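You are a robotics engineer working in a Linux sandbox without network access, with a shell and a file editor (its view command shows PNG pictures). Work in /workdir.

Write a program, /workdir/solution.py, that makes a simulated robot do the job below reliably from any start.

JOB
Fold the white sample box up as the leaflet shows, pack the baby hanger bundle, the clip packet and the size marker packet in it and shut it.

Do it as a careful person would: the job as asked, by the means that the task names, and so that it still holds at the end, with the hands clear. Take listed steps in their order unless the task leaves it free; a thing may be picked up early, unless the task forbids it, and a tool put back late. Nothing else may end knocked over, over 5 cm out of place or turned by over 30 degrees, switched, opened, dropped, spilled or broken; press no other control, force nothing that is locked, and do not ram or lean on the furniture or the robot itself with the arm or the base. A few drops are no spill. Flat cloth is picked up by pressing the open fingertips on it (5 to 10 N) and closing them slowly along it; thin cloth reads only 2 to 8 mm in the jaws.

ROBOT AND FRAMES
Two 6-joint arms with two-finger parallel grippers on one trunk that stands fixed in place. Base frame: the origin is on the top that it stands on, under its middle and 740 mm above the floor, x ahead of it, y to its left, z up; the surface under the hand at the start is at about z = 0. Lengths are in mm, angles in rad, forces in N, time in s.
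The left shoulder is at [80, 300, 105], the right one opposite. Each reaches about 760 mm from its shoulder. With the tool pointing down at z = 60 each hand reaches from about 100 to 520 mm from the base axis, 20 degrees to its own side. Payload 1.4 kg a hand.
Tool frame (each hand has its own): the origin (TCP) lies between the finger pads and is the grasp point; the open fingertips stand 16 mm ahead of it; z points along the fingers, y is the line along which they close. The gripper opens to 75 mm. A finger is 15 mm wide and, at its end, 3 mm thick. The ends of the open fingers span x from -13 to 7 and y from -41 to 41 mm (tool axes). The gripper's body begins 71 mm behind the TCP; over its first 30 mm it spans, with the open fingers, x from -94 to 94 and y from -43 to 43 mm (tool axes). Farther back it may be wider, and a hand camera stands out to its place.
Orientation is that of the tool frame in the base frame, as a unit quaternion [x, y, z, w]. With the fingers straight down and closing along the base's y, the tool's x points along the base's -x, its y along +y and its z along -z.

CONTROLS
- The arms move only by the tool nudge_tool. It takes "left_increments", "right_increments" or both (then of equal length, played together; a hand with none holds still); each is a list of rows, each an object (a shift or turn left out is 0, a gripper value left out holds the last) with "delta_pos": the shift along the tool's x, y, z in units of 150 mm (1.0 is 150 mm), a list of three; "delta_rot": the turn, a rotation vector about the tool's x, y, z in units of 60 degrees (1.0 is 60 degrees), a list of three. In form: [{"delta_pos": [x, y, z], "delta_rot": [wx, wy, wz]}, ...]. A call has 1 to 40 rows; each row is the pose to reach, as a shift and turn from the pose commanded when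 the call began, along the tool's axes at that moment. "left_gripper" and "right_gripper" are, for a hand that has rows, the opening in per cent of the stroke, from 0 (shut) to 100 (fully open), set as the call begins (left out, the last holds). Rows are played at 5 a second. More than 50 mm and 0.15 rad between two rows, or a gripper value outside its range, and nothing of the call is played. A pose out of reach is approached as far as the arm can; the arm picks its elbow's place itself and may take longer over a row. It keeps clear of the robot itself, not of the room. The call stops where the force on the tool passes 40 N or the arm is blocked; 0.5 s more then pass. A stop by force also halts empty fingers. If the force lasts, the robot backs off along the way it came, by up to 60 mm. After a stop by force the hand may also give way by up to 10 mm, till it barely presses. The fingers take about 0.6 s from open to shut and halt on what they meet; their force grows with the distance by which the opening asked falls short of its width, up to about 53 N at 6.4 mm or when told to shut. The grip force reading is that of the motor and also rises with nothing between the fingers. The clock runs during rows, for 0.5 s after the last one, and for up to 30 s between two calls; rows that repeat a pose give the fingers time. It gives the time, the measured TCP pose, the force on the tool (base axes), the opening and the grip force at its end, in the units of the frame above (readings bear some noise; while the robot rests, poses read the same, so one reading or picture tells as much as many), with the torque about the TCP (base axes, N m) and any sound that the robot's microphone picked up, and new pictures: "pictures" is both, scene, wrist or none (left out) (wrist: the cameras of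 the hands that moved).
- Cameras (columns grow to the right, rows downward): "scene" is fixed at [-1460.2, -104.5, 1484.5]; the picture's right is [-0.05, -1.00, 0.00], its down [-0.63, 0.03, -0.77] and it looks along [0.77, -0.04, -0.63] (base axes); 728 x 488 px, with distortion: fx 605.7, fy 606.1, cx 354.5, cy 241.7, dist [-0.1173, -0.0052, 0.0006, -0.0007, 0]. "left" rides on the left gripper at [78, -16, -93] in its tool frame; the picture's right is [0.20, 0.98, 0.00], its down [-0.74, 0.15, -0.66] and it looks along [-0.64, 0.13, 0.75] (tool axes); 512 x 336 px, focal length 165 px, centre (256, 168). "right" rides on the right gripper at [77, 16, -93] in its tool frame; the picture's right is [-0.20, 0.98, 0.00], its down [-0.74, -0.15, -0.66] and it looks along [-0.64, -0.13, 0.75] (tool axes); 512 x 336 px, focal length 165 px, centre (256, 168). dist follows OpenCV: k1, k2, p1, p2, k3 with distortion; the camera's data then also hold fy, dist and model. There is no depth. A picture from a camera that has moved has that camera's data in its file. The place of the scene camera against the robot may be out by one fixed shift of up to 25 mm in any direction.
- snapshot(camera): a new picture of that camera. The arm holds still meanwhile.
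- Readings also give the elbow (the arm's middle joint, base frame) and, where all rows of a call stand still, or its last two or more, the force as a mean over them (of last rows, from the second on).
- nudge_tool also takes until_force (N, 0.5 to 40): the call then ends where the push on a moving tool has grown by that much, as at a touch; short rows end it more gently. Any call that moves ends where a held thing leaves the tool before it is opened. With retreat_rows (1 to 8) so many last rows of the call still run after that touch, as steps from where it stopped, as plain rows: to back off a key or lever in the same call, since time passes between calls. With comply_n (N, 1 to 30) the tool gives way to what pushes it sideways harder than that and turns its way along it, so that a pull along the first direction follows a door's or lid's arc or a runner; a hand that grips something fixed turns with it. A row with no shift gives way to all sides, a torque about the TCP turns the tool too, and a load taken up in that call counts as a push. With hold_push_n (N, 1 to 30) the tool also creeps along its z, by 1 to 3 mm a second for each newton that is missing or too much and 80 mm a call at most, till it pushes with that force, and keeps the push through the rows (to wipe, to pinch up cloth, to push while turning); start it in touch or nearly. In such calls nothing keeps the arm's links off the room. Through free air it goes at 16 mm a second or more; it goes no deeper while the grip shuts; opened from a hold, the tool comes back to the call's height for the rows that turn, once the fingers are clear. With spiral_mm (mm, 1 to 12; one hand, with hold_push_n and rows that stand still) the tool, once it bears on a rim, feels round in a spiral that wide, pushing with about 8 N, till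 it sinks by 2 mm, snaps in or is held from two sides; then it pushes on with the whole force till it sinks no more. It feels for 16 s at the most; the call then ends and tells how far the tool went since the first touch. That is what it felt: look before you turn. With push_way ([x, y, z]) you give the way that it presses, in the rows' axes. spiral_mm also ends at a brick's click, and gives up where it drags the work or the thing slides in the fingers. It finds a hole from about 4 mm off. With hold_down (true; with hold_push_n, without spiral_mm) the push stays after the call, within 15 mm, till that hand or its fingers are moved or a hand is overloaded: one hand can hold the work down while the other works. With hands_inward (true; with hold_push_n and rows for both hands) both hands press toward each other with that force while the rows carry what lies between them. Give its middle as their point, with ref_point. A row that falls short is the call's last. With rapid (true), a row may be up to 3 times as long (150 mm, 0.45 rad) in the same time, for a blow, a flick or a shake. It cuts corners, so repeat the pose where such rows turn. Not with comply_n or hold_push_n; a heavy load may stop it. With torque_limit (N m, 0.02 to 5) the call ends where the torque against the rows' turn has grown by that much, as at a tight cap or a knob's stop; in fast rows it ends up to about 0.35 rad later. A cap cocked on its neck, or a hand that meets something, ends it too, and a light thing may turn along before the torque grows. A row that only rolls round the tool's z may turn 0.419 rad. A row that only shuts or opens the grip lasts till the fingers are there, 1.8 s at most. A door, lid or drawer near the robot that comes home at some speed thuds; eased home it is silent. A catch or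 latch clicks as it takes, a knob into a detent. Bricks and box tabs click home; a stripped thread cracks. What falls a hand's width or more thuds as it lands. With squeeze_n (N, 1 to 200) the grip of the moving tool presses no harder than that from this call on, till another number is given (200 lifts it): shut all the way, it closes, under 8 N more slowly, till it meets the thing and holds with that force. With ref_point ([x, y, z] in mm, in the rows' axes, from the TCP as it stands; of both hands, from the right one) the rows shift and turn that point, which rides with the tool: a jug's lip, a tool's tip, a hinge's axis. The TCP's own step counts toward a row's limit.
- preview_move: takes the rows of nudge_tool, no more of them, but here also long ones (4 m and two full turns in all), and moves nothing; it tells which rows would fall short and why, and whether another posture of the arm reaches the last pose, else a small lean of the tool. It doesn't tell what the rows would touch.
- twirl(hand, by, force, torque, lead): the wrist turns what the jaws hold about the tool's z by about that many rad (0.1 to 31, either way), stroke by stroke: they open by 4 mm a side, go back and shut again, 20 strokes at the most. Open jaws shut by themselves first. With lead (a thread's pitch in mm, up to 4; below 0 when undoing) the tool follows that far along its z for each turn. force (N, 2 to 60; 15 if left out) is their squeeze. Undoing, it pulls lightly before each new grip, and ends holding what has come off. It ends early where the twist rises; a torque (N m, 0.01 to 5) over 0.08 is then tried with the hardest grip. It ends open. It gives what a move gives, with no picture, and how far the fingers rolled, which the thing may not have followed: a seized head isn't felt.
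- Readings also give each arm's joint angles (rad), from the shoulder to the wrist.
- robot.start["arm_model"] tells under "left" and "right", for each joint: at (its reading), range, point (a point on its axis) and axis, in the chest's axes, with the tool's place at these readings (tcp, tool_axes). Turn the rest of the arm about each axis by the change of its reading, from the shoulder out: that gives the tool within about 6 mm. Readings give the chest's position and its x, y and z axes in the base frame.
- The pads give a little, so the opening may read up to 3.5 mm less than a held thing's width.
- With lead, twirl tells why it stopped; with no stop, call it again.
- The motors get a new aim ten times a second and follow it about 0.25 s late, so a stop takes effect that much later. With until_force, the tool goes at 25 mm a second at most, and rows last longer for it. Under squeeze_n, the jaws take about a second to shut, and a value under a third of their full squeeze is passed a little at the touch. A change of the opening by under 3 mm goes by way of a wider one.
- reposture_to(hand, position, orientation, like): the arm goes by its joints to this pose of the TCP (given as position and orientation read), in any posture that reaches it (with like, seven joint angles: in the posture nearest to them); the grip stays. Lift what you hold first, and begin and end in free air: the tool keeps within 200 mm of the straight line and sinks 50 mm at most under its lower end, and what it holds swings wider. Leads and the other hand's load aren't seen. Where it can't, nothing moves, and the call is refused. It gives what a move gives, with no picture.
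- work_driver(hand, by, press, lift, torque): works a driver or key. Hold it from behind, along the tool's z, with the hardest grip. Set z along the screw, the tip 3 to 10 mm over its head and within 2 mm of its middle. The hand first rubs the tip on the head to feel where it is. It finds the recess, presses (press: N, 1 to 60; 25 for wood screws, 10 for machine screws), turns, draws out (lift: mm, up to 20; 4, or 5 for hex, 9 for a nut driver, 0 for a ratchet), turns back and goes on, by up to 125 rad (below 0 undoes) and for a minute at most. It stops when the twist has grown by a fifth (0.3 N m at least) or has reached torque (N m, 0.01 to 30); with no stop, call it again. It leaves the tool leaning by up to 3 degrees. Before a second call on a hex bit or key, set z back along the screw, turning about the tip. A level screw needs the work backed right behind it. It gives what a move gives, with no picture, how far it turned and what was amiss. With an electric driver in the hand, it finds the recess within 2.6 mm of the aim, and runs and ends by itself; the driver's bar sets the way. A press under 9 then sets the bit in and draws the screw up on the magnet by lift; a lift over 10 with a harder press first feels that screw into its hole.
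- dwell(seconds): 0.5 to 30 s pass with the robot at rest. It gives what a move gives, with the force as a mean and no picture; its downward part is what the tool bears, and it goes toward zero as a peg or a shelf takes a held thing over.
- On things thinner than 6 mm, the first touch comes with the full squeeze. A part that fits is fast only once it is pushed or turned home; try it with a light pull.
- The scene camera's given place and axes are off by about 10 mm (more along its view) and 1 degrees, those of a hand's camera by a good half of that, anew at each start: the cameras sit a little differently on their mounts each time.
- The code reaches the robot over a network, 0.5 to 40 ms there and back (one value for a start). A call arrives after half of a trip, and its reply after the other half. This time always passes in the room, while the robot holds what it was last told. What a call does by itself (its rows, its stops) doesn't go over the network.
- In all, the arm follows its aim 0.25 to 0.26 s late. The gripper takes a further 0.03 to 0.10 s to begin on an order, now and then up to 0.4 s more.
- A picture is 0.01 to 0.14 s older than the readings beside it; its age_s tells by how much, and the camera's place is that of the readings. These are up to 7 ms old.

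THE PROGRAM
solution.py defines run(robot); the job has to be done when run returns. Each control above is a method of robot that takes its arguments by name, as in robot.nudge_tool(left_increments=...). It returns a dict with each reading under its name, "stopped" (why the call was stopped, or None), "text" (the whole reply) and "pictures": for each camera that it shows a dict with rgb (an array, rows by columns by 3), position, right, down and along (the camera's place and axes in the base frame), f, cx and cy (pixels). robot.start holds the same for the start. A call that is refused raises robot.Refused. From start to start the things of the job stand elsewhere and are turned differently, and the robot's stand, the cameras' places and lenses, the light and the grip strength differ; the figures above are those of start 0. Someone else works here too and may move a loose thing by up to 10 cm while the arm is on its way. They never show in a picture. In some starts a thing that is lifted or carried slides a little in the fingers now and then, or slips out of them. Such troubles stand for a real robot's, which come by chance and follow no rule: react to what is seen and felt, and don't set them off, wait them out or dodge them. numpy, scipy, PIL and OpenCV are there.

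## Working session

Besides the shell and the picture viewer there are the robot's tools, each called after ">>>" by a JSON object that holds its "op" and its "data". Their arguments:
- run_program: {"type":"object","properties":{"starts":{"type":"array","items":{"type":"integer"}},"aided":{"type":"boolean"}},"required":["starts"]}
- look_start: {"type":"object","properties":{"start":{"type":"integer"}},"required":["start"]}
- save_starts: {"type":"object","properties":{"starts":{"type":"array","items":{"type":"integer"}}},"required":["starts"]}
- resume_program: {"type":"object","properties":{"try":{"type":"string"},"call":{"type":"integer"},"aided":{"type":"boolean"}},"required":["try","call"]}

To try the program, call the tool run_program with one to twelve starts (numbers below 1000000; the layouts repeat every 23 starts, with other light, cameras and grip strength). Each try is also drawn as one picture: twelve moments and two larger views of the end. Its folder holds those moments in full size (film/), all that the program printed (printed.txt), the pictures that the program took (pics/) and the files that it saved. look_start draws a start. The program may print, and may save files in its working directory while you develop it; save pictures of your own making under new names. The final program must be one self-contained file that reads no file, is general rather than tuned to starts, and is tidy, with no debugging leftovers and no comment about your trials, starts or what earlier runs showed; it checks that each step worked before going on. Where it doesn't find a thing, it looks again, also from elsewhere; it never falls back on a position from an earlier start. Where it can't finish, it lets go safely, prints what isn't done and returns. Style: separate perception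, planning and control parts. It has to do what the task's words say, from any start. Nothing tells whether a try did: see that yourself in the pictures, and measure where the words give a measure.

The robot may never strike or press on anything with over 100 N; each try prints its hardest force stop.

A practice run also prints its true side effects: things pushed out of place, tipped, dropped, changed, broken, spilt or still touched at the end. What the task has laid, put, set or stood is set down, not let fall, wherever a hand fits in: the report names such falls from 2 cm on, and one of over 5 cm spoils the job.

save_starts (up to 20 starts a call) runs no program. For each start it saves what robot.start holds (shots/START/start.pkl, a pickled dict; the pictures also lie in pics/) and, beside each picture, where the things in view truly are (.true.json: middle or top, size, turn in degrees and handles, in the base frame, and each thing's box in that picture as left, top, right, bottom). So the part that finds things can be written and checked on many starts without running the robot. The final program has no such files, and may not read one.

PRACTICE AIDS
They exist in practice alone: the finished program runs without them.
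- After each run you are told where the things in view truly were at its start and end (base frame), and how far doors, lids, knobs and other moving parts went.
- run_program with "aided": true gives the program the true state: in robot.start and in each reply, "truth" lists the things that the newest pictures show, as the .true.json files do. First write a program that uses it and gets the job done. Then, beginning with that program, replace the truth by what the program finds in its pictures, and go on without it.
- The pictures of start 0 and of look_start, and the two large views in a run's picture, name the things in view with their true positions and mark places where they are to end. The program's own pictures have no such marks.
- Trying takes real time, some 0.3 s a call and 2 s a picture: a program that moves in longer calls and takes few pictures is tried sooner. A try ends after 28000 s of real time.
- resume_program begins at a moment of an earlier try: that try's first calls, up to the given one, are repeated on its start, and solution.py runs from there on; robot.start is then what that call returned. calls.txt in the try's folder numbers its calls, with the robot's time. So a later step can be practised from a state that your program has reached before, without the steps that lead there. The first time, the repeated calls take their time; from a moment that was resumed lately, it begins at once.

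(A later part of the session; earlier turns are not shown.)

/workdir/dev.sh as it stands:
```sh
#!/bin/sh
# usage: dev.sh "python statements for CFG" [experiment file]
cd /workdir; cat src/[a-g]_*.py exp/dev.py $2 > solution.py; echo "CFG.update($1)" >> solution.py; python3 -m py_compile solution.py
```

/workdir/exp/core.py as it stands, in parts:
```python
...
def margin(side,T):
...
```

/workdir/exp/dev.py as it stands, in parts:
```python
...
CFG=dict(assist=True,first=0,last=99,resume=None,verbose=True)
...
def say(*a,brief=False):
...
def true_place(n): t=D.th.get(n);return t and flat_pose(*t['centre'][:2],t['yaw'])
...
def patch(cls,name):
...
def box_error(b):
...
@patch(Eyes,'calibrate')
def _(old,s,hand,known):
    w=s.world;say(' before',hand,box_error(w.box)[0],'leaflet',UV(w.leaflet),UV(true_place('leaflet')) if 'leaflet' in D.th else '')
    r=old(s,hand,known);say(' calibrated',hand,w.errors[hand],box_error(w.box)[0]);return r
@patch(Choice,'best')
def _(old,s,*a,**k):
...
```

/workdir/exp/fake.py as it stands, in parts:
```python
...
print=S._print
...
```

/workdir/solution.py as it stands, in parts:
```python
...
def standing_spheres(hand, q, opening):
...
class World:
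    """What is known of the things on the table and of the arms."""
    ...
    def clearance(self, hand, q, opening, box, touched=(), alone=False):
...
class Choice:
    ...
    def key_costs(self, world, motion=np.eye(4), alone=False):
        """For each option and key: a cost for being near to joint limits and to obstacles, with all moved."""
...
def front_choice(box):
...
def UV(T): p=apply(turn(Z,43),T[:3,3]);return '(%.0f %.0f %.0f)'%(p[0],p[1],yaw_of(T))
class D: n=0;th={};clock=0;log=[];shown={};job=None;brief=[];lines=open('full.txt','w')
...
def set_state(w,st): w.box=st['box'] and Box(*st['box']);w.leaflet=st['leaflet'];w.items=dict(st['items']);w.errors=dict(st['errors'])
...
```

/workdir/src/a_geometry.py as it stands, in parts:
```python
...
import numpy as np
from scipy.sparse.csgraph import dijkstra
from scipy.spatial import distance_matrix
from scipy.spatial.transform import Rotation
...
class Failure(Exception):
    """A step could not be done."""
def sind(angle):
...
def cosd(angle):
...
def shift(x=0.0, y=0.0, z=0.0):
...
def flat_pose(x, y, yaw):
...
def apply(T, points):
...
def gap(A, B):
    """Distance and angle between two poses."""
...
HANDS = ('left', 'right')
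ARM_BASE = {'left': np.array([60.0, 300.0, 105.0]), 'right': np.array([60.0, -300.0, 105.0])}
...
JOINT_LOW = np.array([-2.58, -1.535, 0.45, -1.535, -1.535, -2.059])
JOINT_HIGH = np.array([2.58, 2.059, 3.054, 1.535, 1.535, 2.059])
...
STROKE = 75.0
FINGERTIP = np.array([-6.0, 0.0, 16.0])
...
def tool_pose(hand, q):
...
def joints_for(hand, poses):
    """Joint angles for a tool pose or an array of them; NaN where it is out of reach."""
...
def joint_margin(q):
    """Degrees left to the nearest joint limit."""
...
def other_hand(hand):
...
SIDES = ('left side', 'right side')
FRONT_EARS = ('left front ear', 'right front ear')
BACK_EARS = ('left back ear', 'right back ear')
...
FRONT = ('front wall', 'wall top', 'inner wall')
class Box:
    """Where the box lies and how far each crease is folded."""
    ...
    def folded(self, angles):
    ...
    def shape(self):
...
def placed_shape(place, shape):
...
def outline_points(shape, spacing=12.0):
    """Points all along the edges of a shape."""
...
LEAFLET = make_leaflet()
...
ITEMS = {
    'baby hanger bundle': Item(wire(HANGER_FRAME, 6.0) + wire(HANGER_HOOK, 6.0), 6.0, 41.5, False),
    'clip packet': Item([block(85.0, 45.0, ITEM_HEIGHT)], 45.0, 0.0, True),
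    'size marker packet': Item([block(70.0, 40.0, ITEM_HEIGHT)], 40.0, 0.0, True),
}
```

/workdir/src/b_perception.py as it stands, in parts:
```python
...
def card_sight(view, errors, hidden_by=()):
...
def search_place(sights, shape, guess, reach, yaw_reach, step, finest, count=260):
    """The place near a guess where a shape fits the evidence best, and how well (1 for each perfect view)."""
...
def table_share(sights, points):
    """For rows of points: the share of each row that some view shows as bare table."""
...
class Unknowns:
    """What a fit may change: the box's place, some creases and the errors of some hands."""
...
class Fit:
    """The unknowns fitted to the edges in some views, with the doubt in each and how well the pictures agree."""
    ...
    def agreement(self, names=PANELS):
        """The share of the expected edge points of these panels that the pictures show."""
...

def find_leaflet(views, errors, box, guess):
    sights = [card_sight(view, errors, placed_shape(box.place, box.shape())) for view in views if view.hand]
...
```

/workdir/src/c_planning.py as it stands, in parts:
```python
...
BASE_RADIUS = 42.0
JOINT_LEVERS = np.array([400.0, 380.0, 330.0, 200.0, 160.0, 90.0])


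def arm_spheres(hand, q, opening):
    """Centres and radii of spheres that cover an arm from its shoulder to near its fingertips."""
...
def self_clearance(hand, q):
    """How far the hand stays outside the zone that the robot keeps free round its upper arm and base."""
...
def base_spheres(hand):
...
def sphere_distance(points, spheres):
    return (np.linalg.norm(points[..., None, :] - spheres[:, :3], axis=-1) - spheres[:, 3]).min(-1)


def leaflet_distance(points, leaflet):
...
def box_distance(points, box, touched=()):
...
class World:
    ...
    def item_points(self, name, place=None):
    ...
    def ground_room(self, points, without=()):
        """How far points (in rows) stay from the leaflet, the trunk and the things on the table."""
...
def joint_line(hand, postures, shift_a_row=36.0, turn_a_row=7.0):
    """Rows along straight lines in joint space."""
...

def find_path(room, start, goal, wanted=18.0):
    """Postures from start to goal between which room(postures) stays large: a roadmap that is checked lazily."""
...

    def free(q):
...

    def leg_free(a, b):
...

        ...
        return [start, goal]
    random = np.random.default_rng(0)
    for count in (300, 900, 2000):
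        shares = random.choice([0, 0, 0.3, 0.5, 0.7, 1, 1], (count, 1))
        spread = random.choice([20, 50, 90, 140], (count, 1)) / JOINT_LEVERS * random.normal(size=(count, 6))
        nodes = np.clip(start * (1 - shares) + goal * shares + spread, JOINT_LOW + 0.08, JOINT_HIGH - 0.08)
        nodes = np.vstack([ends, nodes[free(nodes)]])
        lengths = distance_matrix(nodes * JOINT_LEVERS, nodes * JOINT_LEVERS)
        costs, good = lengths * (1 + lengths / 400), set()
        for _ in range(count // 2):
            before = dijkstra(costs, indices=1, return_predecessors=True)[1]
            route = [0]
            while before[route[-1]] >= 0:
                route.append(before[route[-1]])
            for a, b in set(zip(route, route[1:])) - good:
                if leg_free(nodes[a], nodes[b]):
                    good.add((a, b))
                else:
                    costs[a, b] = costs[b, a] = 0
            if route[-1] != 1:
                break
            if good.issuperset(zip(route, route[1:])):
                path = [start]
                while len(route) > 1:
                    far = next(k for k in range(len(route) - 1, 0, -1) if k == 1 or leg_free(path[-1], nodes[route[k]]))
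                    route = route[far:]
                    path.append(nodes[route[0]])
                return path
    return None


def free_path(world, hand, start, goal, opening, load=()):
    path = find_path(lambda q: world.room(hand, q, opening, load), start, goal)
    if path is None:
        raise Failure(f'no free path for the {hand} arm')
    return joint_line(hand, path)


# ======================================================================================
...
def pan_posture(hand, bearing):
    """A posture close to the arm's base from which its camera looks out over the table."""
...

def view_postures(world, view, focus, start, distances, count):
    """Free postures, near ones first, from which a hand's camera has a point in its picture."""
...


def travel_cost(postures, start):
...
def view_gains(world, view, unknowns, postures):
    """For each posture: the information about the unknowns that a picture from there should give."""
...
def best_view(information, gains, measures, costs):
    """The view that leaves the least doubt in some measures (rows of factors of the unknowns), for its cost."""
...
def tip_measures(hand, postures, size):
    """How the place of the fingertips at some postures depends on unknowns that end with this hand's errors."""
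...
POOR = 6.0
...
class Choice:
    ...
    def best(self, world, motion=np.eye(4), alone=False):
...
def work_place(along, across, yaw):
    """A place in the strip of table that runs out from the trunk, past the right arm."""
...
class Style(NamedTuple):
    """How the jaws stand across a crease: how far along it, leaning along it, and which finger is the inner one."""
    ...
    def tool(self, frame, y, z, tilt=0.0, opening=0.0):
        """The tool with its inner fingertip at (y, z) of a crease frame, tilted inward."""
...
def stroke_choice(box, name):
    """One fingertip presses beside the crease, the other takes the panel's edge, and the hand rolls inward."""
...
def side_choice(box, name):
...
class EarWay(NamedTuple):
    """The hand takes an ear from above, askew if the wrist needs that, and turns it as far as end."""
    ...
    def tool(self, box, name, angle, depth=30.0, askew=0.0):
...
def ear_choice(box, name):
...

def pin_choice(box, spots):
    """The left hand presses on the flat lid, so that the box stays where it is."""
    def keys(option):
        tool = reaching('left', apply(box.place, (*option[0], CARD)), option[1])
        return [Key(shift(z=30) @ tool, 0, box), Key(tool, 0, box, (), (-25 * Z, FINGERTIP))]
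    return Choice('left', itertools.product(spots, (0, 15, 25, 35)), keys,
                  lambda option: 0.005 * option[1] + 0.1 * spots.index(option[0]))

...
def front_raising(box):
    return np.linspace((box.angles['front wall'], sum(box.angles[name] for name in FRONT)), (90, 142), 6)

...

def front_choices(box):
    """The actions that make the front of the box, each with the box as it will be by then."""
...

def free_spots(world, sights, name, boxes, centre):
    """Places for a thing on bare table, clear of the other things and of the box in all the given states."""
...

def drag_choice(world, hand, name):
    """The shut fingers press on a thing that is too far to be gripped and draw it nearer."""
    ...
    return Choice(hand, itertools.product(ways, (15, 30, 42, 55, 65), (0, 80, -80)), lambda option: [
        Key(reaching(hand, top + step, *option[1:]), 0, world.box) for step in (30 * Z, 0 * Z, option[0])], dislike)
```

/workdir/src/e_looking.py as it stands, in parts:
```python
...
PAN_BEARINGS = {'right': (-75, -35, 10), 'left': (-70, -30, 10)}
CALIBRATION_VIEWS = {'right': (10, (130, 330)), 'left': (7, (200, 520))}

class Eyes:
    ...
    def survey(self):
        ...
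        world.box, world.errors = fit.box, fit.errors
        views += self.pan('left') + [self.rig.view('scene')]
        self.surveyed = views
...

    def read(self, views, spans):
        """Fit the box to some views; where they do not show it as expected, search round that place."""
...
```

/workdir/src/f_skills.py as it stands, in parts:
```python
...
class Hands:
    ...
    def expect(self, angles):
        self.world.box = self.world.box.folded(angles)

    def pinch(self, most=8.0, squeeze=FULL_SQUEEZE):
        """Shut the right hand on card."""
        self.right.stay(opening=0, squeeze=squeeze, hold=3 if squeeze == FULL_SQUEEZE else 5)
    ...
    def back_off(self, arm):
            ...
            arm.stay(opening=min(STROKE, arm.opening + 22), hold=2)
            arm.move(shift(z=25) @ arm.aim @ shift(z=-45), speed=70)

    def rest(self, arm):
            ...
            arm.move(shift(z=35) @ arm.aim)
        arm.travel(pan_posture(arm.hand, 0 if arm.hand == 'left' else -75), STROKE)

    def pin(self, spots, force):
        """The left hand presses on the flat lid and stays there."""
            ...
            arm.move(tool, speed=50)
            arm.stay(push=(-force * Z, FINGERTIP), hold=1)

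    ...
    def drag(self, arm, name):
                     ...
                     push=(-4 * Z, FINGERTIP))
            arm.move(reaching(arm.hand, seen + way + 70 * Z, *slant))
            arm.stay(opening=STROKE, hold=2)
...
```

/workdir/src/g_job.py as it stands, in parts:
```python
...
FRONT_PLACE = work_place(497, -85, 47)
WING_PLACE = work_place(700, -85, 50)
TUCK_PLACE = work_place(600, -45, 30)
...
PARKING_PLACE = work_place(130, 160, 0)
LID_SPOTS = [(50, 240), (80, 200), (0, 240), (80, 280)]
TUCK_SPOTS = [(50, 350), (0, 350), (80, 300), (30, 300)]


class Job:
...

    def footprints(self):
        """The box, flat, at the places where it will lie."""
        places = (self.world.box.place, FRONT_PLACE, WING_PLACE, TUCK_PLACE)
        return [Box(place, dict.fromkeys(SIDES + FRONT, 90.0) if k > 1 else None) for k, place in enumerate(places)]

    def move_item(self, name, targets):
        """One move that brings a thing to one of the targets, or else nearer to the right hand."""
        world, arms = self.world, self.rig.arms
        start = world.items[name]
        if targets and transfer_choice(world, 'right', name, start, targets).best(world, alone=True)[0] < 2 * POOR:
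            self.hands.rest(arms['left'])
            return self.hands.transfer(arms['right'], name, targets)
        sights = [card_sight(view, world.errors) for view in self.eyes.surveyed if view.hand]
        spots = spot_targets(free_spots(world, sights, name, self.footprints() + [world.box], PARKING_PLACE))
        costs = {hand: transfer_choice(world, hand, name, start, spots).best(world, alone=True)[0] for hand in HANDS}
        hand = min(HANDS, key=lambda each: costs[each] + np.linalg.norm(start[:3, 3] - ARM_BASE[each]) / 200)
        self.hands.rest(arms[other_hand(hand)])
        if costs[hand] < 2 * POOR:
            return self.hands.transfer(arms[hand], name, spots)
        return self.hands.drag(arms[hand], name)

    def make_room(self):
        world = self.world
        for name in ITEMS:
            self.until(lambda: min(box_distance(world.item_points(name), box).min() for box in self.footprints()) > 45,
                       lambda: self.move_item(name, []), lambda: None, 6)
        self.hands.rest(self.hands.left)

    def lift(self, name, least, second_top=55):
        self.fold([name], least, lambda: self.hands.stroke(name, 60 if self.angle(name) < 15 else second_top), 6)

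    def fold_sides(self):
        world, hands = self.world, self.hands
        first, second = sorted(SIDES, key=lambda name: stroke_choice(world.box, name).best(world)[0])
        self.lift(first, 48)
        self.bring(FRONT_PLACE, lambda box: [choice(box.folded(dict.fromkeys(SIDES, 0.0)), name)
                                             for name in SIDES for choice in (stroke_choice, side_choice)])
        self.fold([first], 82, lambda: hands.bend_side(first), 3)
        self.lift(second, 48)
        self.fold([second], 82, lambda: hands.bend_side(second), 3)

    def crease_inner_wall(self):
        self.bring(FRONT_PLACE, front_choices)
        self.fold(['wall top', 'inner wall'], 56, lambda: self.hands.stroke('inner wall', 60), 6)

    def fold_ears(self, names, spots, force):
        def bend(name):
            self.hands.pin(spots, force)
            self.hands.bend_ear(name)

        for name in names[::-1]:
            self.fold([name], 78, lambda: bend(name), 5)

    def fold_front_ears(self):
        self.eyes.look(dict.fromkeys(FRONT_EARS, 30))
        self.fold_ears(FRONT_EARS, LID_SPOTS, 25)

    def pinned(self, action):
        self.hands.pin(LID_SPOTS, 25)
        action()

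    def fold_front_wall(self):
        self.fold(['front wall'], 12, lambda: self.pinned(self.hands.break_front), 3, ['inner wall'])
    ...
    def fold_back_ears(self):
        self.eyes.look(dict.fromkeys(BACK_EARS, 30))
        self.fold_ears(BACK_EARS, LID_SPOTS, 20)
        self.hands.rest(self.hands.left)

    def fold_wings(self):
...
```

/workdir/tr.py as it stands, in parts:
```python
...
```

```bash
cd /workdir && python3 - <<'EOF'
p='/workdir/src/c_planning.py';s=open(p).read()
old=s[s.index("    random = np.random.default_rng(0)\n    for count in (300"):s.index("def free_path(")]
new='''    random = np.random.default_rng(0)
    for count in (250, 800, 2000):
        shares = random.choice([0, 0, 0.2, 0.4, 0.6, 0.8, 1, 1], (count, 1))
        nodes = start * (1 - shares) + goal * shares
        drawn_in = DRAWN_IN[random.choice(len(DRAWN_IN), count)]
        nodes[:, 1:5] += random.choice([0, 0.3, 0.6, 1], (count, 1)) * (drawn_in - nodes[:, 1:5])
        nodes += random.choice([10, 25, 50, 90], (count, 1)) / JOINT_LEVERS * random.normal(size=(count, 6))
        nodes = np.clip(nodes, JOINT_LOW + 0.08, JOINT_HIGH - 0.08)
        nodes = np.vstack([ends, nodes[free(nodes)]])
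        tree = KDTree(nodes * JOINT_LEVERS)
        lengths, near = (each[:, 1:] for each in tree.query(tree.data, min(25, len(nodes))))
        graph = csr_matrix(((lengths * (1 + lengths / 400)).ravel(), near.ravel(), near.shape[1] * np.arange(len(nodes) + 1)))
        graph.resize(len(nodes), len(nodes))
        graph, good = graph.maximum(graph.T), set()
        for _ in range(60):
            before, route = dijkstra(graph, indices=1, return_predecessors=True)[1], [0]
            while before[route[-1]] >= 0:
                route.append(before[route[-1]])
            if route[-1] != 1:
                break
            for a, b in set(zip(route, route[1:])) - good:
                if leg_free(nodes[a], nodes[b]):
                    good.add((a, b))
                else:
                    graph[a, b] = graph[b, a] = np.inf
            if good.issuperset(zip(route, route[1:])):
                path = [start]
                while len(route) > 1:
                    far = next(k for k in range(len(route) - 1, 0, -1) if k == 1 or leg_free(path[-1], nodes[route[k]]))
                    route = route[far:]
                    path.append(nodes[route[0]])
                return path
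    return None


'''
s=s.replace(old,new)
s=s.replace('''def free_path(world, hand, start, goal, opening, load=()):
    path = find_path(lambda q: world.room(hand, q, opening, load), start, goal)
    if path is None:
        raise Failure(f'no free path for the {hand} arm')
    return joint_line(hand, path)
''','''def free_path(world, hand, start, goal, opening, load=()):
    for wanted in (18.0, 6.0):
        path = find_path(lambda q: world.room(hand, q, opening, load), start, goal, wanted)
        if path:
            return joint_line(hand, path)
    raise Failure(f'no free path for the {hand} arm')
''')
s=s.replace("def find_path(room, start, goal, wanted=18.0):","def find_path(room, start, goal, wanted):")
s=s.replace('''JOINT_LEVERS = np.array([400.0, 380.0, 330.0, 200.0, 160.0, 90.0])
''','''JOINT_LEVERS = np.array([400.0, 380.0, 330.0, 200.0, 160.0, 90.0])
# The middle four joints of postures with the hand drawn in: low, half up and high.
DRAWN_IN = np.radians([(-8, 110, 78, 0), (-25, 100, 80, 0), (-35, 85, 75, 0)])
''')
old=s[s.index("def free_spots("):s.index("def drag_choice(")]
new='''def parking_places(world, sights, name, boxes, centre):
    """A spot for a thing, in several turns: on bare table, in the right hand's reach, and clear of the other
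    things and of the given boxes, each with its margin."""
    radius = np.linalg.norm(outline_points(ITEMS[name].shape)[:, :2], axis=1).max()
    disc = np.array([(r * cosd(a), r * sind(a), 1.0) for r in (radius / 2, radius) for a in range(0, 360, 30)])
    middles = centre[:3, 3] + np.array([(x, y, 0) for x in range(-240, 241, 15) for y in range(-240, 241, 15)])
    points = middles[:, None] + disc
    room = np.min([world.ground_room(points, [name]) - 25, leaflet_distance(points, world.leaflet).min(1) - 50]
                  + [sphere_distance(points, base_spheres(hand)).min(1) - 80 for hand in HANDS]
                  + [box_distance(points, box).min(1) - margin for box, margin in boxes], 0)
    costs = (np.linalg.norm(middles - centre[:3, 3], axis=1) / 100 + np.maximum(0, 15 - room) / 5
             + np.maximum(0, np.linalg.norm((middles - ARM_BASE['right'])[:, :2], axis=1) - 430) / 20
             + 4 * (1 - table_share(sights, points * (1, 1, 0))))
    return [flat_pose(*middles[costs.argmin(), :2], yaw) for yaw in range(0, 360, 30)]


'''
s=s.replace(old,new);open(p,'w').write(s)
p='/workdir/src/a_geometry.py';s=open(p).read()
s=s.replace("from scipy.sparse.csgraph import dijkstra\nfrom scipy.spatial import distance_matrix","from scipy.sparse import csr_matrix\nfrom scipy.sparse.csgraph import dijkstra\nfrom scipy.spatial import KDTree");open(p,'w').write(s)
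p='/workdir/src/g_job.py';s=open(p).read()
old=s[s.index("    def footprints("):s.index("    def lift(")]
new='''    def footprints(self):
        """The box as it lies and, while it is flat, at the places where it will lie, each with a margin."""
        box, later = self.world.box, dict.fromkeys(SIDES + FRONT, 90.0)
        if box.angles['back wall'] > 10:
            return [(box.folded({'back wall': 0.0}), 15.0)]
        return [(box, 15.0), (Box(FRONT_PLACE), 40.0), (Box(WING_PLACE, later), 50.0), (Box(TUCK_PLACE, later), 40.0)]

    def move_item(self, name, targets):
        """One move that brings a thing to one of the targets, or else nearer to the right hand."""
        world, arms = self.world, self.rig.arms
        start = world.items[name]
        if targets and transfer_choice(world, 'right', name, start, targets).best(world, alone=True)[0] < 2 * POOR:
            self.hands.rest(arms['left'])
            return self.hands.transfer(arms['right'], name, targets)
        sights = [card_sight(view, world.errors) for view in self.eyes.surveyed if view.hand]
        spots = parking_places(world, sights, name, self.footprints(), PARKING_PLACE)
        costs = {hand: transfer_choice(world, hand, name, start, spots).best(world, alone=True)[0] for hand in HANDS}
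        hand = min(HANDS, key=lambda each: min(costs[each], 2 * POOR) + np.linalg.norm(start[:3, 3] - ARM_BASE[each]) / 50)
        self.hands.rest(arms[other_hand(hand)])
        if costs[hand] < 2 * POOR:
            return self.hands.transfer(arms[hand], name, spots)
        return self.hands.drag(arms[hand], name)

    def make_room(self):
        def clear(name):
            points = self.world.item_points(name)
            return all(box_distance(points, box).min() > margin - 10 for box, margin in self.footprints())

        for name in ITEMS:
            self.until(lambda: clear(name), lambda: self.move_item(name, []), lambda: None, 6)
        self.hands.rest(self.hands.left)

'''
s=s.replace(old,new);open(p,'w').write(s)
p='/workdir/src/f_skills.py';s=open(p).read()
s=s.replace('''            arm.move(shift(z=25) @ arm.aim @ shift(z=-45), speed=70)
''','''            ways = [shift(z=up) @ arm.aim @ shift(z=-back) for up, back in ((25, 45), (0, 50), (0, 30), (0, 10))]
            arm.move(next((way for way in ways if joint_margin(joints_for(arm.hand, way)) > 2), arm.aim), speed=70)
''')
open(p,'w').write(s)
EOF
cat > sh.sh <<'EOF'
#!/bin/sh
# short view of a log
grep -a '^[0-9]* *\(>\|==\|choice\)' $1 | cut -c1-100 | awk '{ $1=""; printf "%s", $0}' | sed 's/Style(along=//g; s/lean=//g; s/flip=//g; s/EarWay(//g;s/askew=//g;s/end=//g; s/==/\n==/g; s/choice //g; s/, /,/g' | grep . | cut -c1-${2:-500}
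EOF
chmod +x sh.sh; ./dev.sh "" && time python3 exp/fake.py 12 blind; ./sh.sh v/fake12/full.txt; python3 - <<'EOF'
exec(open('/workdir/pt.py').read())
print(np.degrees(pan_posture('right',0)))
for d in DRAWN_IN: q=np.r_[0,d,0];print(tool_pose('right',q)[:3,3]-(60,-300,0),self_clearance('right',q))
EOF
```

```text
158 trying again, as the right hand cannot reach where it is needed
163 trying again, as the right hand cannot reach where it is needed
168 trying again, as the right hand cannot reach where it is needed
170 FAIL step 5 Failure('3 tries did not do it') [('fold_front_wall', 2166), ('fold', 2084), ('until', 2079)]
170 sim 323 real 20 cpu 21 mem 384
 
== 0 find the box and the things t0 
== 1 make room for the box t5 > rest left > drag right size marker packet 0.8 (array([-87.9,-19.4,0. ]),30,0) > rest left > transfer right size marker packet 0.3 (0,25,0),5) > rest left 
== 2 fold the sides up t44 0.2 0,0,1) 0.2 0,0,0) > stroke left side 60 0.2 0,0,1) > stroke left side 55 0.2 0,0,1) > slide (497 -85 47) > bend_side left side 0.1 0,15,1) > stroke right side 60 0.2 0,0,0) > stroke right side 55 0.2 0,0,0) > bend_side right side 0.2 0,-15,0) 
== 3 crease the inner wall t158 > stroke inner wall 60 0.2 -30,0,0) > stroke inner wall 60 0.2 -30,0,0) > stroke inner wall 60 0.2 -30,0,0) 
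== 4 fold the front ears in t204 > pin 25 0.1 ((50,240),15) > bend_ear right front ear 5.3 90,0,24,80) > pin 25 > bend_ear right front ear 1.5 60,1,24,150.0) > pin 25 > bend_ear left front ear 1.3 90,1,0,110) > pin 25 > bend_ear left front ear 0.2 90,0,12,150.0) 
== 5 fold the front wall up t282 > pin 25 > break_front 0.2 15,0,1) > pin 25 > raise_front 1000.0 0,0,0) > back_off left > back_off right > pin 25 0.1 ((50,240),15) > raise_front 1000.0 0,0,0) > back_off left > back_off right > pin 25 0.1 ((50,240),15) > raise_front 1000.0 0,0,0) > back_off left > back_off right
[ 0.   5.  96.  78.9  0.   0. ]
[190.4   0.  134.3] 36.67633710676435
[190.2   0.  229.2] 55.70307996993682
[188.4   0.  350.2] 97.98010166766107
real	0m20.832s
user	0m19.645s
sys	0m1.319s
```

```bash
cd /workdir && cat > v/h.py <<'EOF'
import os;os.chdir('/workdir/v');import sys;sys.path.insert(0,'/workdir')
from solution import *
import solution as S;print=S._print
def CK(folder,n=None):
    folder=folder if '/' in folder else '/workdir/runs/'+folder
    f=sorted(glob.glob(folder+'/ck/*'));f=[x for x in f if n is None or int(x[-8:-4])<=n][-1]
    ck=pickle.load(open(f,'rb'));w=World();set_state(w,ck['world']);D.th=ck['th']
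    for h,a in ck['arms'].items(): w.bodies[h]=standing_spheres(h,a['read']+np.radians(w.errors[h][:6]),a['opening'])
    return w,ck
def why(c,w,n=3):
    q=joints_for(c.hand,c.tools);m=joint_margin(q);K=c.key_costs(w)
    for i in np.argsort(K.sum(1)+c.dislikes-1e-3*m.min(1))[:n]:
        print(c.options[i],'cost',K[i],'margin',m[i].round());k=m[i].argmin();print('    q',np.degrees(q[i,k]).round(),'clear',[int(w.clearance(c.hand,q[i,k],key.opening,key.box,key.touched)) for k,key in enumerate(c.keys) if m[i,k]>-80],'own',self_clearance(c.hand,q[i]).round())
EOF
cat v/h.py - > v/t.py <<'EOF'
w,ck=CK('/workdir/v/fake12',158);print(UV(w.box.place),w.box.angles)
why(front_choice(w.box),w)
EOF
python3 - < v/t.py
```

```text
(497 -85 47) {'front wall': 20, 'wall top': 0.0, 'inner wall': 60.0, 'back wall': 0.0, 'lid': 0.0, 'tuck': 0.0, 'left side': 86, 'left lid wing': 0.0, 'left front ear': 84.5, 'left back ear': 0.0, 'right side': 86, 'right lid wing': 0.0, 'right front ear': 84.5, 'right back ear': 0.0}
Style(along=0, lean=0, flip=0) cost [1000.    0.    0.    0.    0.    0.] margin [-10.   1.  19.  17.  17.  18.]
    q [-36.  47.  45.  98.   1.  97.] clear [36, 34, 30, 49, 31, 37] own [117. 145. 158.  53.   4. 139.]
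Style(along=0, lean=0, flip=1) cost [1000.    0.    0.    0.    0.    0.] margin [-16.  -2.  34.  43.  28.  37.]
    q [-26.  55.  30. 104.   3. -74.] clear [27, 22, 18, 44, 15, 27] own [112. 149. 176.  73.  26. 157.]
Style(along=15, lean=0, flip=0) cost [1000.    0.    0.    0.    0.    0.] margin [-9.  2. 21. 20. 20. 21.]
    q [-38.  46.  46.  97.   1.  95.] clear [39, 37, 32, 45, 38, 39] own [120. 147. 156.  52.   2. 138.]
```

```bash
cd /workdir && python3 - <<'EOF'
p='/workdir/src/c_planning.py';s=open(p).read()
s=s.replace("sum(box.angles[name] for name in FRONT)), (90, 142), 6)","max(95.0, sum(box.angles[name] for name in FRONT))), (90, 142), 6)");open(p,'w').write(s)
EOF
./dev.sh "" && time python3 exp/fake.py 12 blind; ./sh.sh v/fake12/full.txt | tail -9
```

```text
365 END
365 sim 708 real 48 cpu 49 mem 409
== 4 fold the front ears in t204 > pin 25 0.1 ((50,240),15) > bend_ear right front ear 5.3 90,0,24,80) > pin 25 > bend_ear right front ear 1.5 60,1,24,150.0) > pin 25 > bend_ear left front ear 1.3 90,1,0,110) > pin 25 > bend_ear left front ear 0.2 90,0,12,150.0) 
== 5 fold the front wall up t282 > pin 25 > break_front 0.2 15,0,1) > pin 25 > raise_front 0.0 0,0,1) 
== 6 roll the inner wall over t326 > pin 25 > roll_inner_wall 0.1 0,0,0) 
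== 7 fold the back ears in t367 > pin 20 > bend_ear right back ear 0.0 90,0,0,150.0) > pin 20 > bend_ear left back ear 4.7 120,1,24,110) > pin 20 > bend_ear left back ear 0.7 90,0,12,150.0) > rest left 
== 8 fold the wings t431 > slide (700 -85 50) > stroke right lid wing 60 0.2 0,0,0) > stroke right lid wing 55 0.2 0,0,0) > bend_wing right lid wing 0.2 22,-15,0) > stroke left lid wing 60 0.2 0,0,1) > stroke left lid wing 55 0.2 0,0,1) > bend_wing left lid wing 0.0 0,0,1) 
== 9 fold the tuck t543 > slide (594 -64 30) > stroke tuck 60 0.6 -28,0,0) > stroke tuck 40 0.6 -28,0,0) 
== 10 fold the back wall up t582 > slide (618 -55 30) > tip 1.4 -30,15,1) 
== 11 pack the things t617 > rest left > transfer right baby hanger bundle 0.1 (0,-12,0),0) > rest right > transfer left clip packet 0.0 (0,0,0),0) > rest left > transfer right clip packet 0.2 (0,-12,0),1) > rest left > transfer right size marker packet 0.2 (0,12,1),0) 
== 12 shut the lid t708
real	0m49.307s
user	0m46.772s
sys	0m2.564s
```

```bash
cd /workdir && python3 - <<'EOF'
p='/workdir/src/c_planning.py';s=open(p).read()
s=s.replace('''    return (np.linalg.norm(points[..., None, :] - spheres[:, :3], axis=-1) - spheres[:, 3]).min(-1)
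''','''    distances = cdist(points.reshape(-1, 3), spheres[:, :3])
    distances -= spheres[:, 3]
    return distances.min(-1).reshape(points.shape[:-1])
''');open(p,'w').write(s)
p='/workdir/src/a_geometry.py';s=open(p).read()
s=s.replace("from scipy.spatial import KDTree\n","from scipy.spatial import KDTree\nfrom scipy.spatial.distance import cdist\n");open(p,'w').write(s)
EOF
./dev.sh ""; export OPENBLAS_NUM_THREADS=1; (time python3 exp/fake.py 12) > v/o12.txt 2>&1 & 
cd /workdir; export OPENBLAS_NUM_THREADS=1; for k in 6 0 14 20 9 5; do echo "-- $k"; python3 exp/fake.py $k blind 2>&1 | cut -c1-180; done; wait; cat v/o12.txt; grep -a 'before\|calibrated\|spot\|check' v/fake12/full.txt | cut -c1-160
```

```text
-- 6
52 LIMIT right [ 24.1 -33.2] ['slide', 'leave_wall']
53 LIMIT right [ 10.  -20.9] ['slide', 'leave_wall']
54 LIMIT right [  3.7 -52.3] ['slide', 'take_wall', 'approach']
55 LIMIT right [  9.  -56.7] ['slide', 'take_wall']
56 LIMIT right [ 16.5 -56.7] ['slide', 'take_wall', 'pinch']
57 LIMIT right [ 19.5 -53. ] ['slide']
388 END
388 sim 740 real 59 cpu 58 mem 138
-- 0
359 END
359 sim 705 real 43 cpu 43 mem 137
-- 14
4 trying again, as the right hand cannot reach where it is needed
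5 trying again, as the right hand cannot reach where it is needed
6 trying again, as the right hand cannot reach where it is needed
7 trying again, as the right hand cannot reach where it is needed
8 trying again, as the right hand cannot reach where it is needed
9 trying again, as the right hand cannot reach where it is needed
9 FAIL step 1 Failure('6 tries did not do it') [('make_room', 2131), ('until', 2082)]
9 sim 10 real 17 cpu 18 mem 134
-- 20
200 LIMIT right [ 19.6 -12.4] ['bend_ear']
201 LIMIT right [ 21.  -14.7] ['bend_ear']
203 LIMIT right [ 22.3 -17.1] ['bend_ear']
204 LIMIT right [ 22.3 -17. ] ['bend_ear']
205 LIMIT right [ 11.1 -15.9] ['bend_ear']
208 LIMIT right [12.5 -8.4] ['slide', 'take_wall', 'approach']
341 END
341 sim 661 real 33 cpu 33 mem 130
-- 9
358 END
358 sim 708 real 35 cpu 35 mem 137
-- 5
375 END
375 sim 745 real 36 cpu 36 mem 137
484 BAD look err(-6.7 -1.5 -0.9) fw85-9 wt94-5
497 BAD look err(-6.8 -1.5 -0.9) 
507 BAD look err(-4.0 -3.5 -0.9) 
521 BAD look err(-4.2 -3.6 -0.9) 
534 BAD look err(-4.1 -3.4 -0.9) 
548 BAD look err(-4.1 -3.3 -0.8) 
596 END
596 sim 958 real 308 cpu 305 mem 253

real	5m9.375s
user	5m0.303s
sys	0m4.458s
15  before right err(-2.8 -2.3 -0.8)  leaflet (519 284 -35) (512 290 -34)
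35  calibrated right [ 0.  -1.9  1.9  1.8 -2.5  0.2  0.  -0.  -0.   0.1 -0.   0.3] err(-3.1 -2.5 -0.9) 
36  before left err(-3.1 -2.5 -0.9)  leaflet (519 284 -35) (512 290 -34)
50  calibrated left [-1.3  2.4 -1.7 -1.7 -0.8 -1.3 -0.   0.1 -0.  -0.3 -0.4  0.7] err(-2.5 -0.6 -0.2) 
51    spot baby hanger bundle True (85 217 49) err(-1.2 -0.5 -0.3)
51    spot clip packet True (14 440 -20) err(1.5 -1.2 1.0)
51    spot size marker packet True (801 -29 39) err(-9.7 33.5 -1.6)
54    check size marker packet (804 -38 39) err(-8.2 -3.6 0.0)
59    check size marker packet (707 -184 37) err(-6.6 -1.4 -2.1)
62    check size marker packet (707 -192 37) err(-7.5 -1.0 0.0)
72    check size marker packet (214 253 -30) err(6.6 -0.9 0.0)
551    check baby hanger bundle (90 220 48) err(3.0 -5.9 -0.9)
560    check baby hanger bundle (577 -62 29) err(-3.5 -4.0 -0.9)
563    check clip packet (16 440 -20) err(1.4 -0.7 0.0)
572    check clip packet (141 148 0) err(-0.1 -1.7 0.0)
575    check clip packet (146 149 0) err(4.2 -1.7 0.0)
584    check clip packet (640 -25 -60) err(5.2 -5.0 0.0)
587    check size marker packet (221 254 -32) err(6.8 -0.6 -1.7)
596    check size marker packet (607 -132 -60) err(5.1 -5.0 -0.4)
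```

```bash
cd /workdir && ./sh.sh v/fake14/full.txt 300; ./sh.sh v/fake6/full.txt 700 | sed -n 2,4p;  ./sh.sh v/fake20/full.txt 400 | sed -n 2,10p; grep -a 'slide' v/fake6/full.txt | head -12 | cut -c1-120; cat v/h.py - > v/t.py <<'EOF'
w,ck=CK('/workdir/v/fake14',5);print({n:UV(T) for n,T in w.items.items()},UV(w.leaflet),UV(w.box.place))
EOF
python3 - < v/t.py; grep -a -A12 Traceback v/fake14/full.txt | tail -3
```

```text
 
== 0 find the box and the things t0 
== 1 make room for the box t5 > rest left > drag right size marker packet 2.1 (array([-49.5,7.3,0. ]),30,0) > back_off left > back_off right > rest left > drag right size marker packet 2.1 (array([-49.5,7.3,0. ]),30,0) > back_off left > back_off right > rest left > drag right size marker packet 2.1 
== 0 find the box and the things t0 
== 1 make room for the box t5 > rest left 
== 2 fold the sides up t6 0.3 55,0,0) 0.3 -55,0,1) > stroke right side 60 0.3 -55,0,1) > stroke right side 55 0.3 -55,0,1) > slide (497 -85 47) > slide (497 -85 47) > slide (497 -85 47) > slide (497 -85 47) > slide (497 -85 47) > slide (497 -85 47) > bend_side right side 0.2 0,-15,0) > stroke left side 60 0.2 0,0,1) > stroke left side 55 0.2 0,0,1) > bend_side left side 0.9 -55,30,1) 
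== 0 find the box and the things t0 
== 1 make room for the box t5 > rest left > drag right size marker packet 2.8 (array([-151.7,76.8,0. ]),55,80) > rest left > transfer right size marker packet 0.4 (0,-38,0),0) > rest left 
== 2 fold the sides up t43 0.2 0,0,1) 0.2 0,0,0) > stroke right side 60 0.2 0,0,0) > stroke right side 55 0.2 0,0,0) > bend_side right side 0.4 55,-15,0) > stroke left side 60 0.2 0,0,1) > stroke left side 55 0.2 0,0,1) > bend_side left side 8.1 -55,30,1) 
== 3 crease the inner wall t146 > stroke inner wall 60 0.2 -15,0,1) > stroke inner wall 60 0.2 -15,0,1) > stroke inner wall 60 0.2 -15,0,1) 
== 4 fold the front ears in t193 > pin 25 0.1 ((50,240),15) > bend_ear right front ear 2.0 90,1,24,150.0) > pin 25 > bend_ear left front ear 1.3 90,1,0,110) > pin 25 > bend_ear left front ear 0.3 90,0,12,150.0) 
== 5 fold the front wall up t255 > pin 25 > break_front 0.5 0,0,1) > pin 25 > raise_front 0.0 0,0,1) 
== 6 roll the inner wall over t299 > pin 25 > roll_inner_wall 0.0 0,0,0) 
== 7 fold the back ears in t339 > pin 20 > bend_ear right back ear 0.0 90,0,0,150.0) > pin 20 > bend_ear left back ear 45.7 120,1,12,95) > pin 20 > bend_ear left back ear 33.5 90,0,12,150.0) > rest left 
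== 8 fold the wings t402 > slide (700 -85 50) > stroke right lid wing 60 0.2 0,0,0) > stroke right lid wing 55 0.2 0,0,0) > bend_wing right lid wing 0.2 22,-15,0) > stroke left lid wing 60 0.2 0,0,1) > stroke left lid wing 55 0.2 0,0,1) > bend_wing left lid wing 0.0 0,0,1) 
24  > slide (497 -85 47)
28   r:slide:1965 tip[137 38 34] e[0 0 0]0d F[-1 -1 0] g3.0 
30  > slide (497 -85 47)
34   r:slide:1965 tip[136 39 34] e[0 0 0]0d F[-1 -1 0] g3.0 
36  > slide (497 -85 47)
40   r:slide:1965 tip[134 40 34] e[0 0 0]0d F[-1 -1 0] g3.0 
42  > slide (497 -85 47)
42 LIMIT right [-0.  10.7] ['slide', 'take_wall', 'approach']
46   r:slide:1965 tip[126 34 34] e[0 0 0]0d F[0 -1 0] g3.0 
48  > slide (497 -85 47)
48 LIMIT right [  3.9 -13.6] ['slide', 'take_wall', 'approach']
49 LIMIT right [ 18.1 -18.8] ['slide', 'take_wall']
{'baby hanger bundle': '(54 261 -60)', 'clip packet': '(113 104 -155)', 'size marker packet': '(815 -31 110)'} (500 260 -43) (525 -120 25)
solution.Failure: 6 tries did not do it

9 sim 10 real 17 cpu 18 mem 134
```

```bash
cd /workdir && python3 - <<'EOF'
p='/workdir/src/c_planning.py';s=open(p).read()
s=s.replace("for step in (30 * Z, 0 * Z, option[0])], dislike)","for step in (60 * Z, 0 * Z, option[0])], dislike)")
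s=s.replace('''def front_choices(box):''','''def sides_choices(box):
    upright = box.folded(dict.fromkeys(SIDES, 86.0))
    return ([stroke_choice(box, name) for name in SIDES if box.angles[name] < 45]
            + [side_choice(upright, name) for name in SIDES])


def front_choices(box):''')
open(p,'w').write(s)
p='/workdir/src/f_skills.py';s=open(p).read()
s=s.replace("seen + way + 70 * Z","seen + way + 60 * Z")
s=s.replace('''        box = self.world.box
        name, style, route = plan_carry(''','''        box = self.world.box
        if self.left.tool[2, 3] < 40:
            self.rest(self.left)
        name, style, route = plan_carry(''')
open(p,'w').write(s)
p='/workdir/src/g_job.py';s=open(p).read()
old=s[s.index("    def fold_sides("):s.index("    def crease_inner_wall(")]
new='''    def fold_sides(self):
        """Lift the sides that are in reach, so that the box can be slid by them to where the rest is in reach."""
        costs = {name: stroke_choice(self.world.box, name).best(self.world)[0] for name in SIDES}
        for name in sorted(SIDES, key=costs.get):
            if costs[name] <= max(1.0, min(costs.values())):
                self.lift(name, 48)
        self.bring(FRONT_PLACE, sides_choices)
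        for name in SIDES:
            self.lift(name, 48)
            self.fold([name], 82, lambda: self.hands.bend_side(name), 3)

'''
s=s.replace(old,new)
s=s.replace('''        self.eyes.look(dict.fromkeys(BACK_EARS, 30))
        self.fold_ears(BACK_EARS, LID_SPOTS, 20)
''','''        self.eyes.look(dict.fromkeys(BACK_EARS, 30))
        self.bring(BACK_PLACE, lambda box: [ear_choice(box, name) for name in BACK_EARS] + [pin_choice(box)])
        self.fold_ears(BACK_EARS)
''')
s=s.replace('''    def fold_ears(self, names, spots, force):
        def bend(name):
            self.hands.pin(spots, force)
            self.hands.bend_ear(name)

        for name in names[::-1]:
            self.fold([name], 78, lambda: bend(name), 5)
''','''    def pinned(self, action, *arguments):
        self.hands.pin()
        action(*arguments)

    def fold_ears(self, names):
        for name in names[::-1]:
            self.fold([name], 78, lambda: self.pinned(self.hands.bend_ear, name), 5)
''').replace("self.fold_ears(FRONT_EARS, LID_SPOTS, 25)","self.fold_ears(FRONT_EARS)").replace('''    def pinned(self, action):
        self.hands.pin(LID_SPOTS, 25)
        action()

''','')
s=s.replace('''LID_SPOTS = [(50, 240), (80, 200), (0, 240), (80, 280)]
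TUCK_SPOTS = [(50, 350), (0, 350), (80, 300), (30, 300)]
''','').replace("WING_PLACE = ","BACK_PLACE = work_place(520, -65, 50)\nWING_PLACE = ",1)
open(p,'w').write(s)
p='/workdir/src/f_skills.py';s=open(p).read()
s=s.replace("def pin(self, spots, force):","def pin(self):").replace("pin_choice(box, spots)","pin_choice(box)").replace("push=(-force * Z, FINGERTIP), hold=1)","push=(-PIN_FORCE * Z, FINGERTIP), hold=1)")
open(p,'w').write(s)
p='/workdir/src/c_planning.py';s=open(p).read()
s=s.replace("def pin_choice(box, spots):","PIN_SPOTS, PIN_FORCE = [(50, 240), (0, 240), (80, 280), (30, 300), (50, 350)], 24.0\n\n\ndef pin_choice(box):").replace("(-25 * Z, FINGERTIP))]","(-PIN_FORCE * Z, FINGERTIP))]").replace("itertools.product(spots, (0, 15, 25, 35))","itertools.product(PIN_SPOTS, (0, 15, 25, 35))").replace("spots.index(option[0])","PIN_SPOTS.index(option[0])")
open(p,'w').write(s)

p='/workdir/src/e_looking.py';s=open(p).read()
old=s[s.index("        views += self.pan('left') + [self.rig.view('scene')]"):s.index("    def read(self")]
new='''        self.surveyed = views + self.pan('left') + [self.rig.view('scene')]
        for hands in (['right'], ['right', 'left']):
            world.leaflet = find_leaflet(self.surveyed, world.errors, world.box, work_place(470, 285, -43))
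            self.calibrate(hands)
            self.arms[hands[-1]].travel(rest_posture(hands[-1]))

    def calibrate(self, hands):
        """Look at the flat box with the last of these hands, from the postures that tell most about its errors."""
        world, hand = self.world, hands[-1]
        arm, (count, distances) = self.arms[hand], CALIBRATION_VIEWS[hand]

        def fitted(reaches):
            views = [view for view in self.surveyed if view.hand in hands]
            fit = Fit(Unknowns(world.box, world.errors, hands=hands), views, world.leaflet, reaches)
            world.box, world.errors = fit.box, fit.errors
            return fit

        camera = next(view for view in self.surveyed if view.hand == hand)
        postures = view_postures(world, camera, apply(world.box.place, (0, 60, 0)), arm.joints, distances, 90)
        gains = view_gains(world, camera, Unknowns(world.box, world.errors, hands=hands), postures)
        measures = tip_measures(hand, postures, gains.shape[1])
        for _ in range(2):
            information, chosen = fitted((16, 9, 4)).information, []
            for _ in range(count // 2):
                chosen.append(best_view(information, gains, measures, 0.03 * travel_cost(postures, arm.joints)))
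                information = information + gains[chosen[-1]]
                gains[chosen[-1]] = 0
            while chosen:
                arm.travel(postures[chosen.pop(travel_cost(postures[chosen], arm.joints).argmin())])
                self.surveyed.append(self.rig.view(hand))
        if fitted((12, 6, 3, 2, 2)).agreement() < 0.5:
            raise Failure(f'the pictures of the {hand} hand do not agree on where the box is')

'''
s=s.replace(old,new).replace("'left': (7, (200, 520))","'left': (8, (200, 520))");open(p,'w').write(s)
p='/workdir/src/c_planning.py';s=open(p).read()
s=s.replace('''def view_postures(''','''def rest_posture(hand):
    return pan_posture(hand, 10 if hand == 'left' else -75)


def view_postures(''');open(p,'w').write(s)
p='/workdir/src/f_skills.py';s=open(p).read()
s=s.replace("arm.travel(pan_posture(arm.hand, 0 if arm.hand == 'left' else -75), STROKE)","arm.travel(rest_posture(arm.hand), STROKE)");open(p,'w').write(s)
p='/workdir/exp/dev.py';s=open(p).read()
s=s.replace("def _(old,s,hand,known):\n    w=s.world;","def _(old,s,hands):\n    w=s.world;hand=hands[-1];").replace("r=old(s,hand,known);say(' calibrated',hand,w.errors[hand],","r=old(s,hands);say(' calibrated',*[w.errors[h] for h in hands],");open(p,'w').write(s)
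EOF
./dev.sh "last=0"; export OPENBLAS_NUM_THREADS=1; python3 exp/fake.py 12;  grep -a 'before\|calibrated\|spot\|check' v/fake12/full.txt | cut -c1-200; ./dev.sh ""
cat > all.sh <<'EOF'
#!/bin/sh
export OPENBLAS_NUM_THREADS=1
echo $* | tr ' ' '\n' | xargs -P2 -I{} sh -c 'python3 exp/fake.py {} blind > v/o{}.txt 2>&1'
for k in $*; do echo "$k: $(grep -v '^[0-9]* END' v/o$k.txt | cut -c1-110 | tail -4 | tr '\n' '|') high: $(grep -a -B3 'choice \([4-9]\|[0-9][0-9][0-9]*\)\.' v/fake$k/full.txt | grep -a '>\|choice' | grep -av '> pin\|> rest' | awk '/>/{a=$3" "$4" "$5} /choice/{if ($3>=4) printf "%s:%s; ",a,$3}')"; done
EOF
chmod +x all.sh; ./all.sh 6 14 20 2
```

```text
53 END
53 sim 64 real 46 cpu 47 mem 231
15  before right err(-2.8 -2.3 -0.8)  leaflet (519 284 -35) (512 290 -34)
35  calibrated [-0.  -1.8  2.   1.7 -2.5  0.2 -0.1 -0.   0.  -0.1 -0.4 -0.6] err(-3.1 -2.3 -0.8) 
36  before left err(-3.1 -2.3 -0.8)  leaflet (346 261 -35) (512 290 -34)
52  calibrated [ 0.8 -1.8  2.   1.7 -2.5  0.1 -0.1 -0.   0.  -0.1 -0.3 -0.6] [-1.3  2.2 -1.4 -1.7 -0.7 -1.2  0.   0.1 -0.1 -0.1 -0.1  0. ] err(-0.0 -0.3 0.0) 
53    spot baby hanger bundle True (84 218 49) err(0.4 0.2 0.2)
53    spot clip packet True (13 441 -20) err(0.2 0.3 1.0)
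53    spot size marker packet True (768 -36 41) err(0.5 0.6 0.1)
6: 62 LIMIT right [-0.  81.5] ['slide', 'take_wall', 'approach']|65 LIMIT right [ 0. 99.] ['slide']|66 LIMIT right [ 0. 99.] ['slide', 'leave_wall']|393 sim 771 real 52 cpu 52 mem 138| high: bend_ear right front:5.3; transfer right size:11.3; 
14: 48 LIMIT right [-0.  91.3] ['stroke']|375 sim 729 real 40 cpu 40 mem 133| high: bend_ear right front:5.3; transfer right baby:6.9; 
20: 365 sim 712 real 35 cpu 36 mem 129| high: bend_ear right front:5.3; transfer right baby:7.1; transfer right clip:6.3; 
2: 359 sim 695 real 37 cpu 38 mem 135| high: drag right size:5.1; transfer right clip:8.6; 
```

```bash
cd /workdir && python3 - <<'EOF'
p='/workdir/src/b_perception.py';s=open(p).read()
old=s[s.index("def find_leaflet("):]
new='''def find_leaflet(views, errors, box, guess, reach):
    """The leaflet's outline changes with the place it is seen from, so a wide search is made in parts."""
    sights = [card_sight(view, errors, placed_shape(box.place, box.shape())) for view in views if view.hand]
    parts = [guess @ shift(x=along) for along in np.arange(-reach, reach + 1, 70)]
    return max((search_place(sights, LEAFLET, part, 60, 20, 16, 3) for part in parts), key=lambda found: found[1])[0]
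'''
s=s.replace(old,new);open(p,'w').write(s)
p='/workdir/src/e_looking.py';s=open(p).read()
s=s.replace('''        for hands in (['right'], ['right', 'left']):
            world.leaflet = find_leaflet(self.surveyed, world.errors, world.box, work_place(470, 285, -43))
            self.calibrate(hands)
            self.arms[hands[-1]].travel(rest_posture(hands[-1]))
''','''        world.leaflet = find_leaflet(self.surveyed, world.errors, world.box, work_place(470, 285, -43), 140)
        for hands in (['right'], ['right', 'left']):
            self.calibrate(hands)
            self.arms[hands[-1]].travel(rest_posture(hands[-1]))
        world.leaflet = find_leaflet(self.surveyed, world.errors, world.box, world.leaflet, 0)
''');open(p,'w').write(s)
p='/workdir/exp/dev.py';s=open(p).read()
s=s.replace("@patch(Choice,'best')",'''_fl=find_leaflet
def find_leaflet(*a):
    r=_fl(*a);t=true_place('leaflet')
    if t is not None:
        say(' leaflet',UV(r),UV(t))
        if gap(r,t)[0]>25 or gap(r,t)[1]>6:
            say('BAD leaflet',UV(r),UV(t),brief=True)
            if CFG['assist']: return t
    return r
@patch(Choice,'best')''').replace("box_error(w.box)[0],'leaflet',UV(w.leaflet),UV(true_place('leaflet')) if 'leaflet' in D.th else '')","box_error(w.box)[0])");open(p,'w').write(s)
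EOF
./dev.sh "last=0"; python3 exp/fake.py 12;  grep -a 'leaflet' v/fake12/full.txt | cut -c1-200; ./dev.sh ""
```

```text
53 END
53 sim 68 real 65 cpu 82 mem 239
15  leaflet (518 286 -35) (512 290 -34)
53  leaflet (511 288 -34) (512 290 -34)
```

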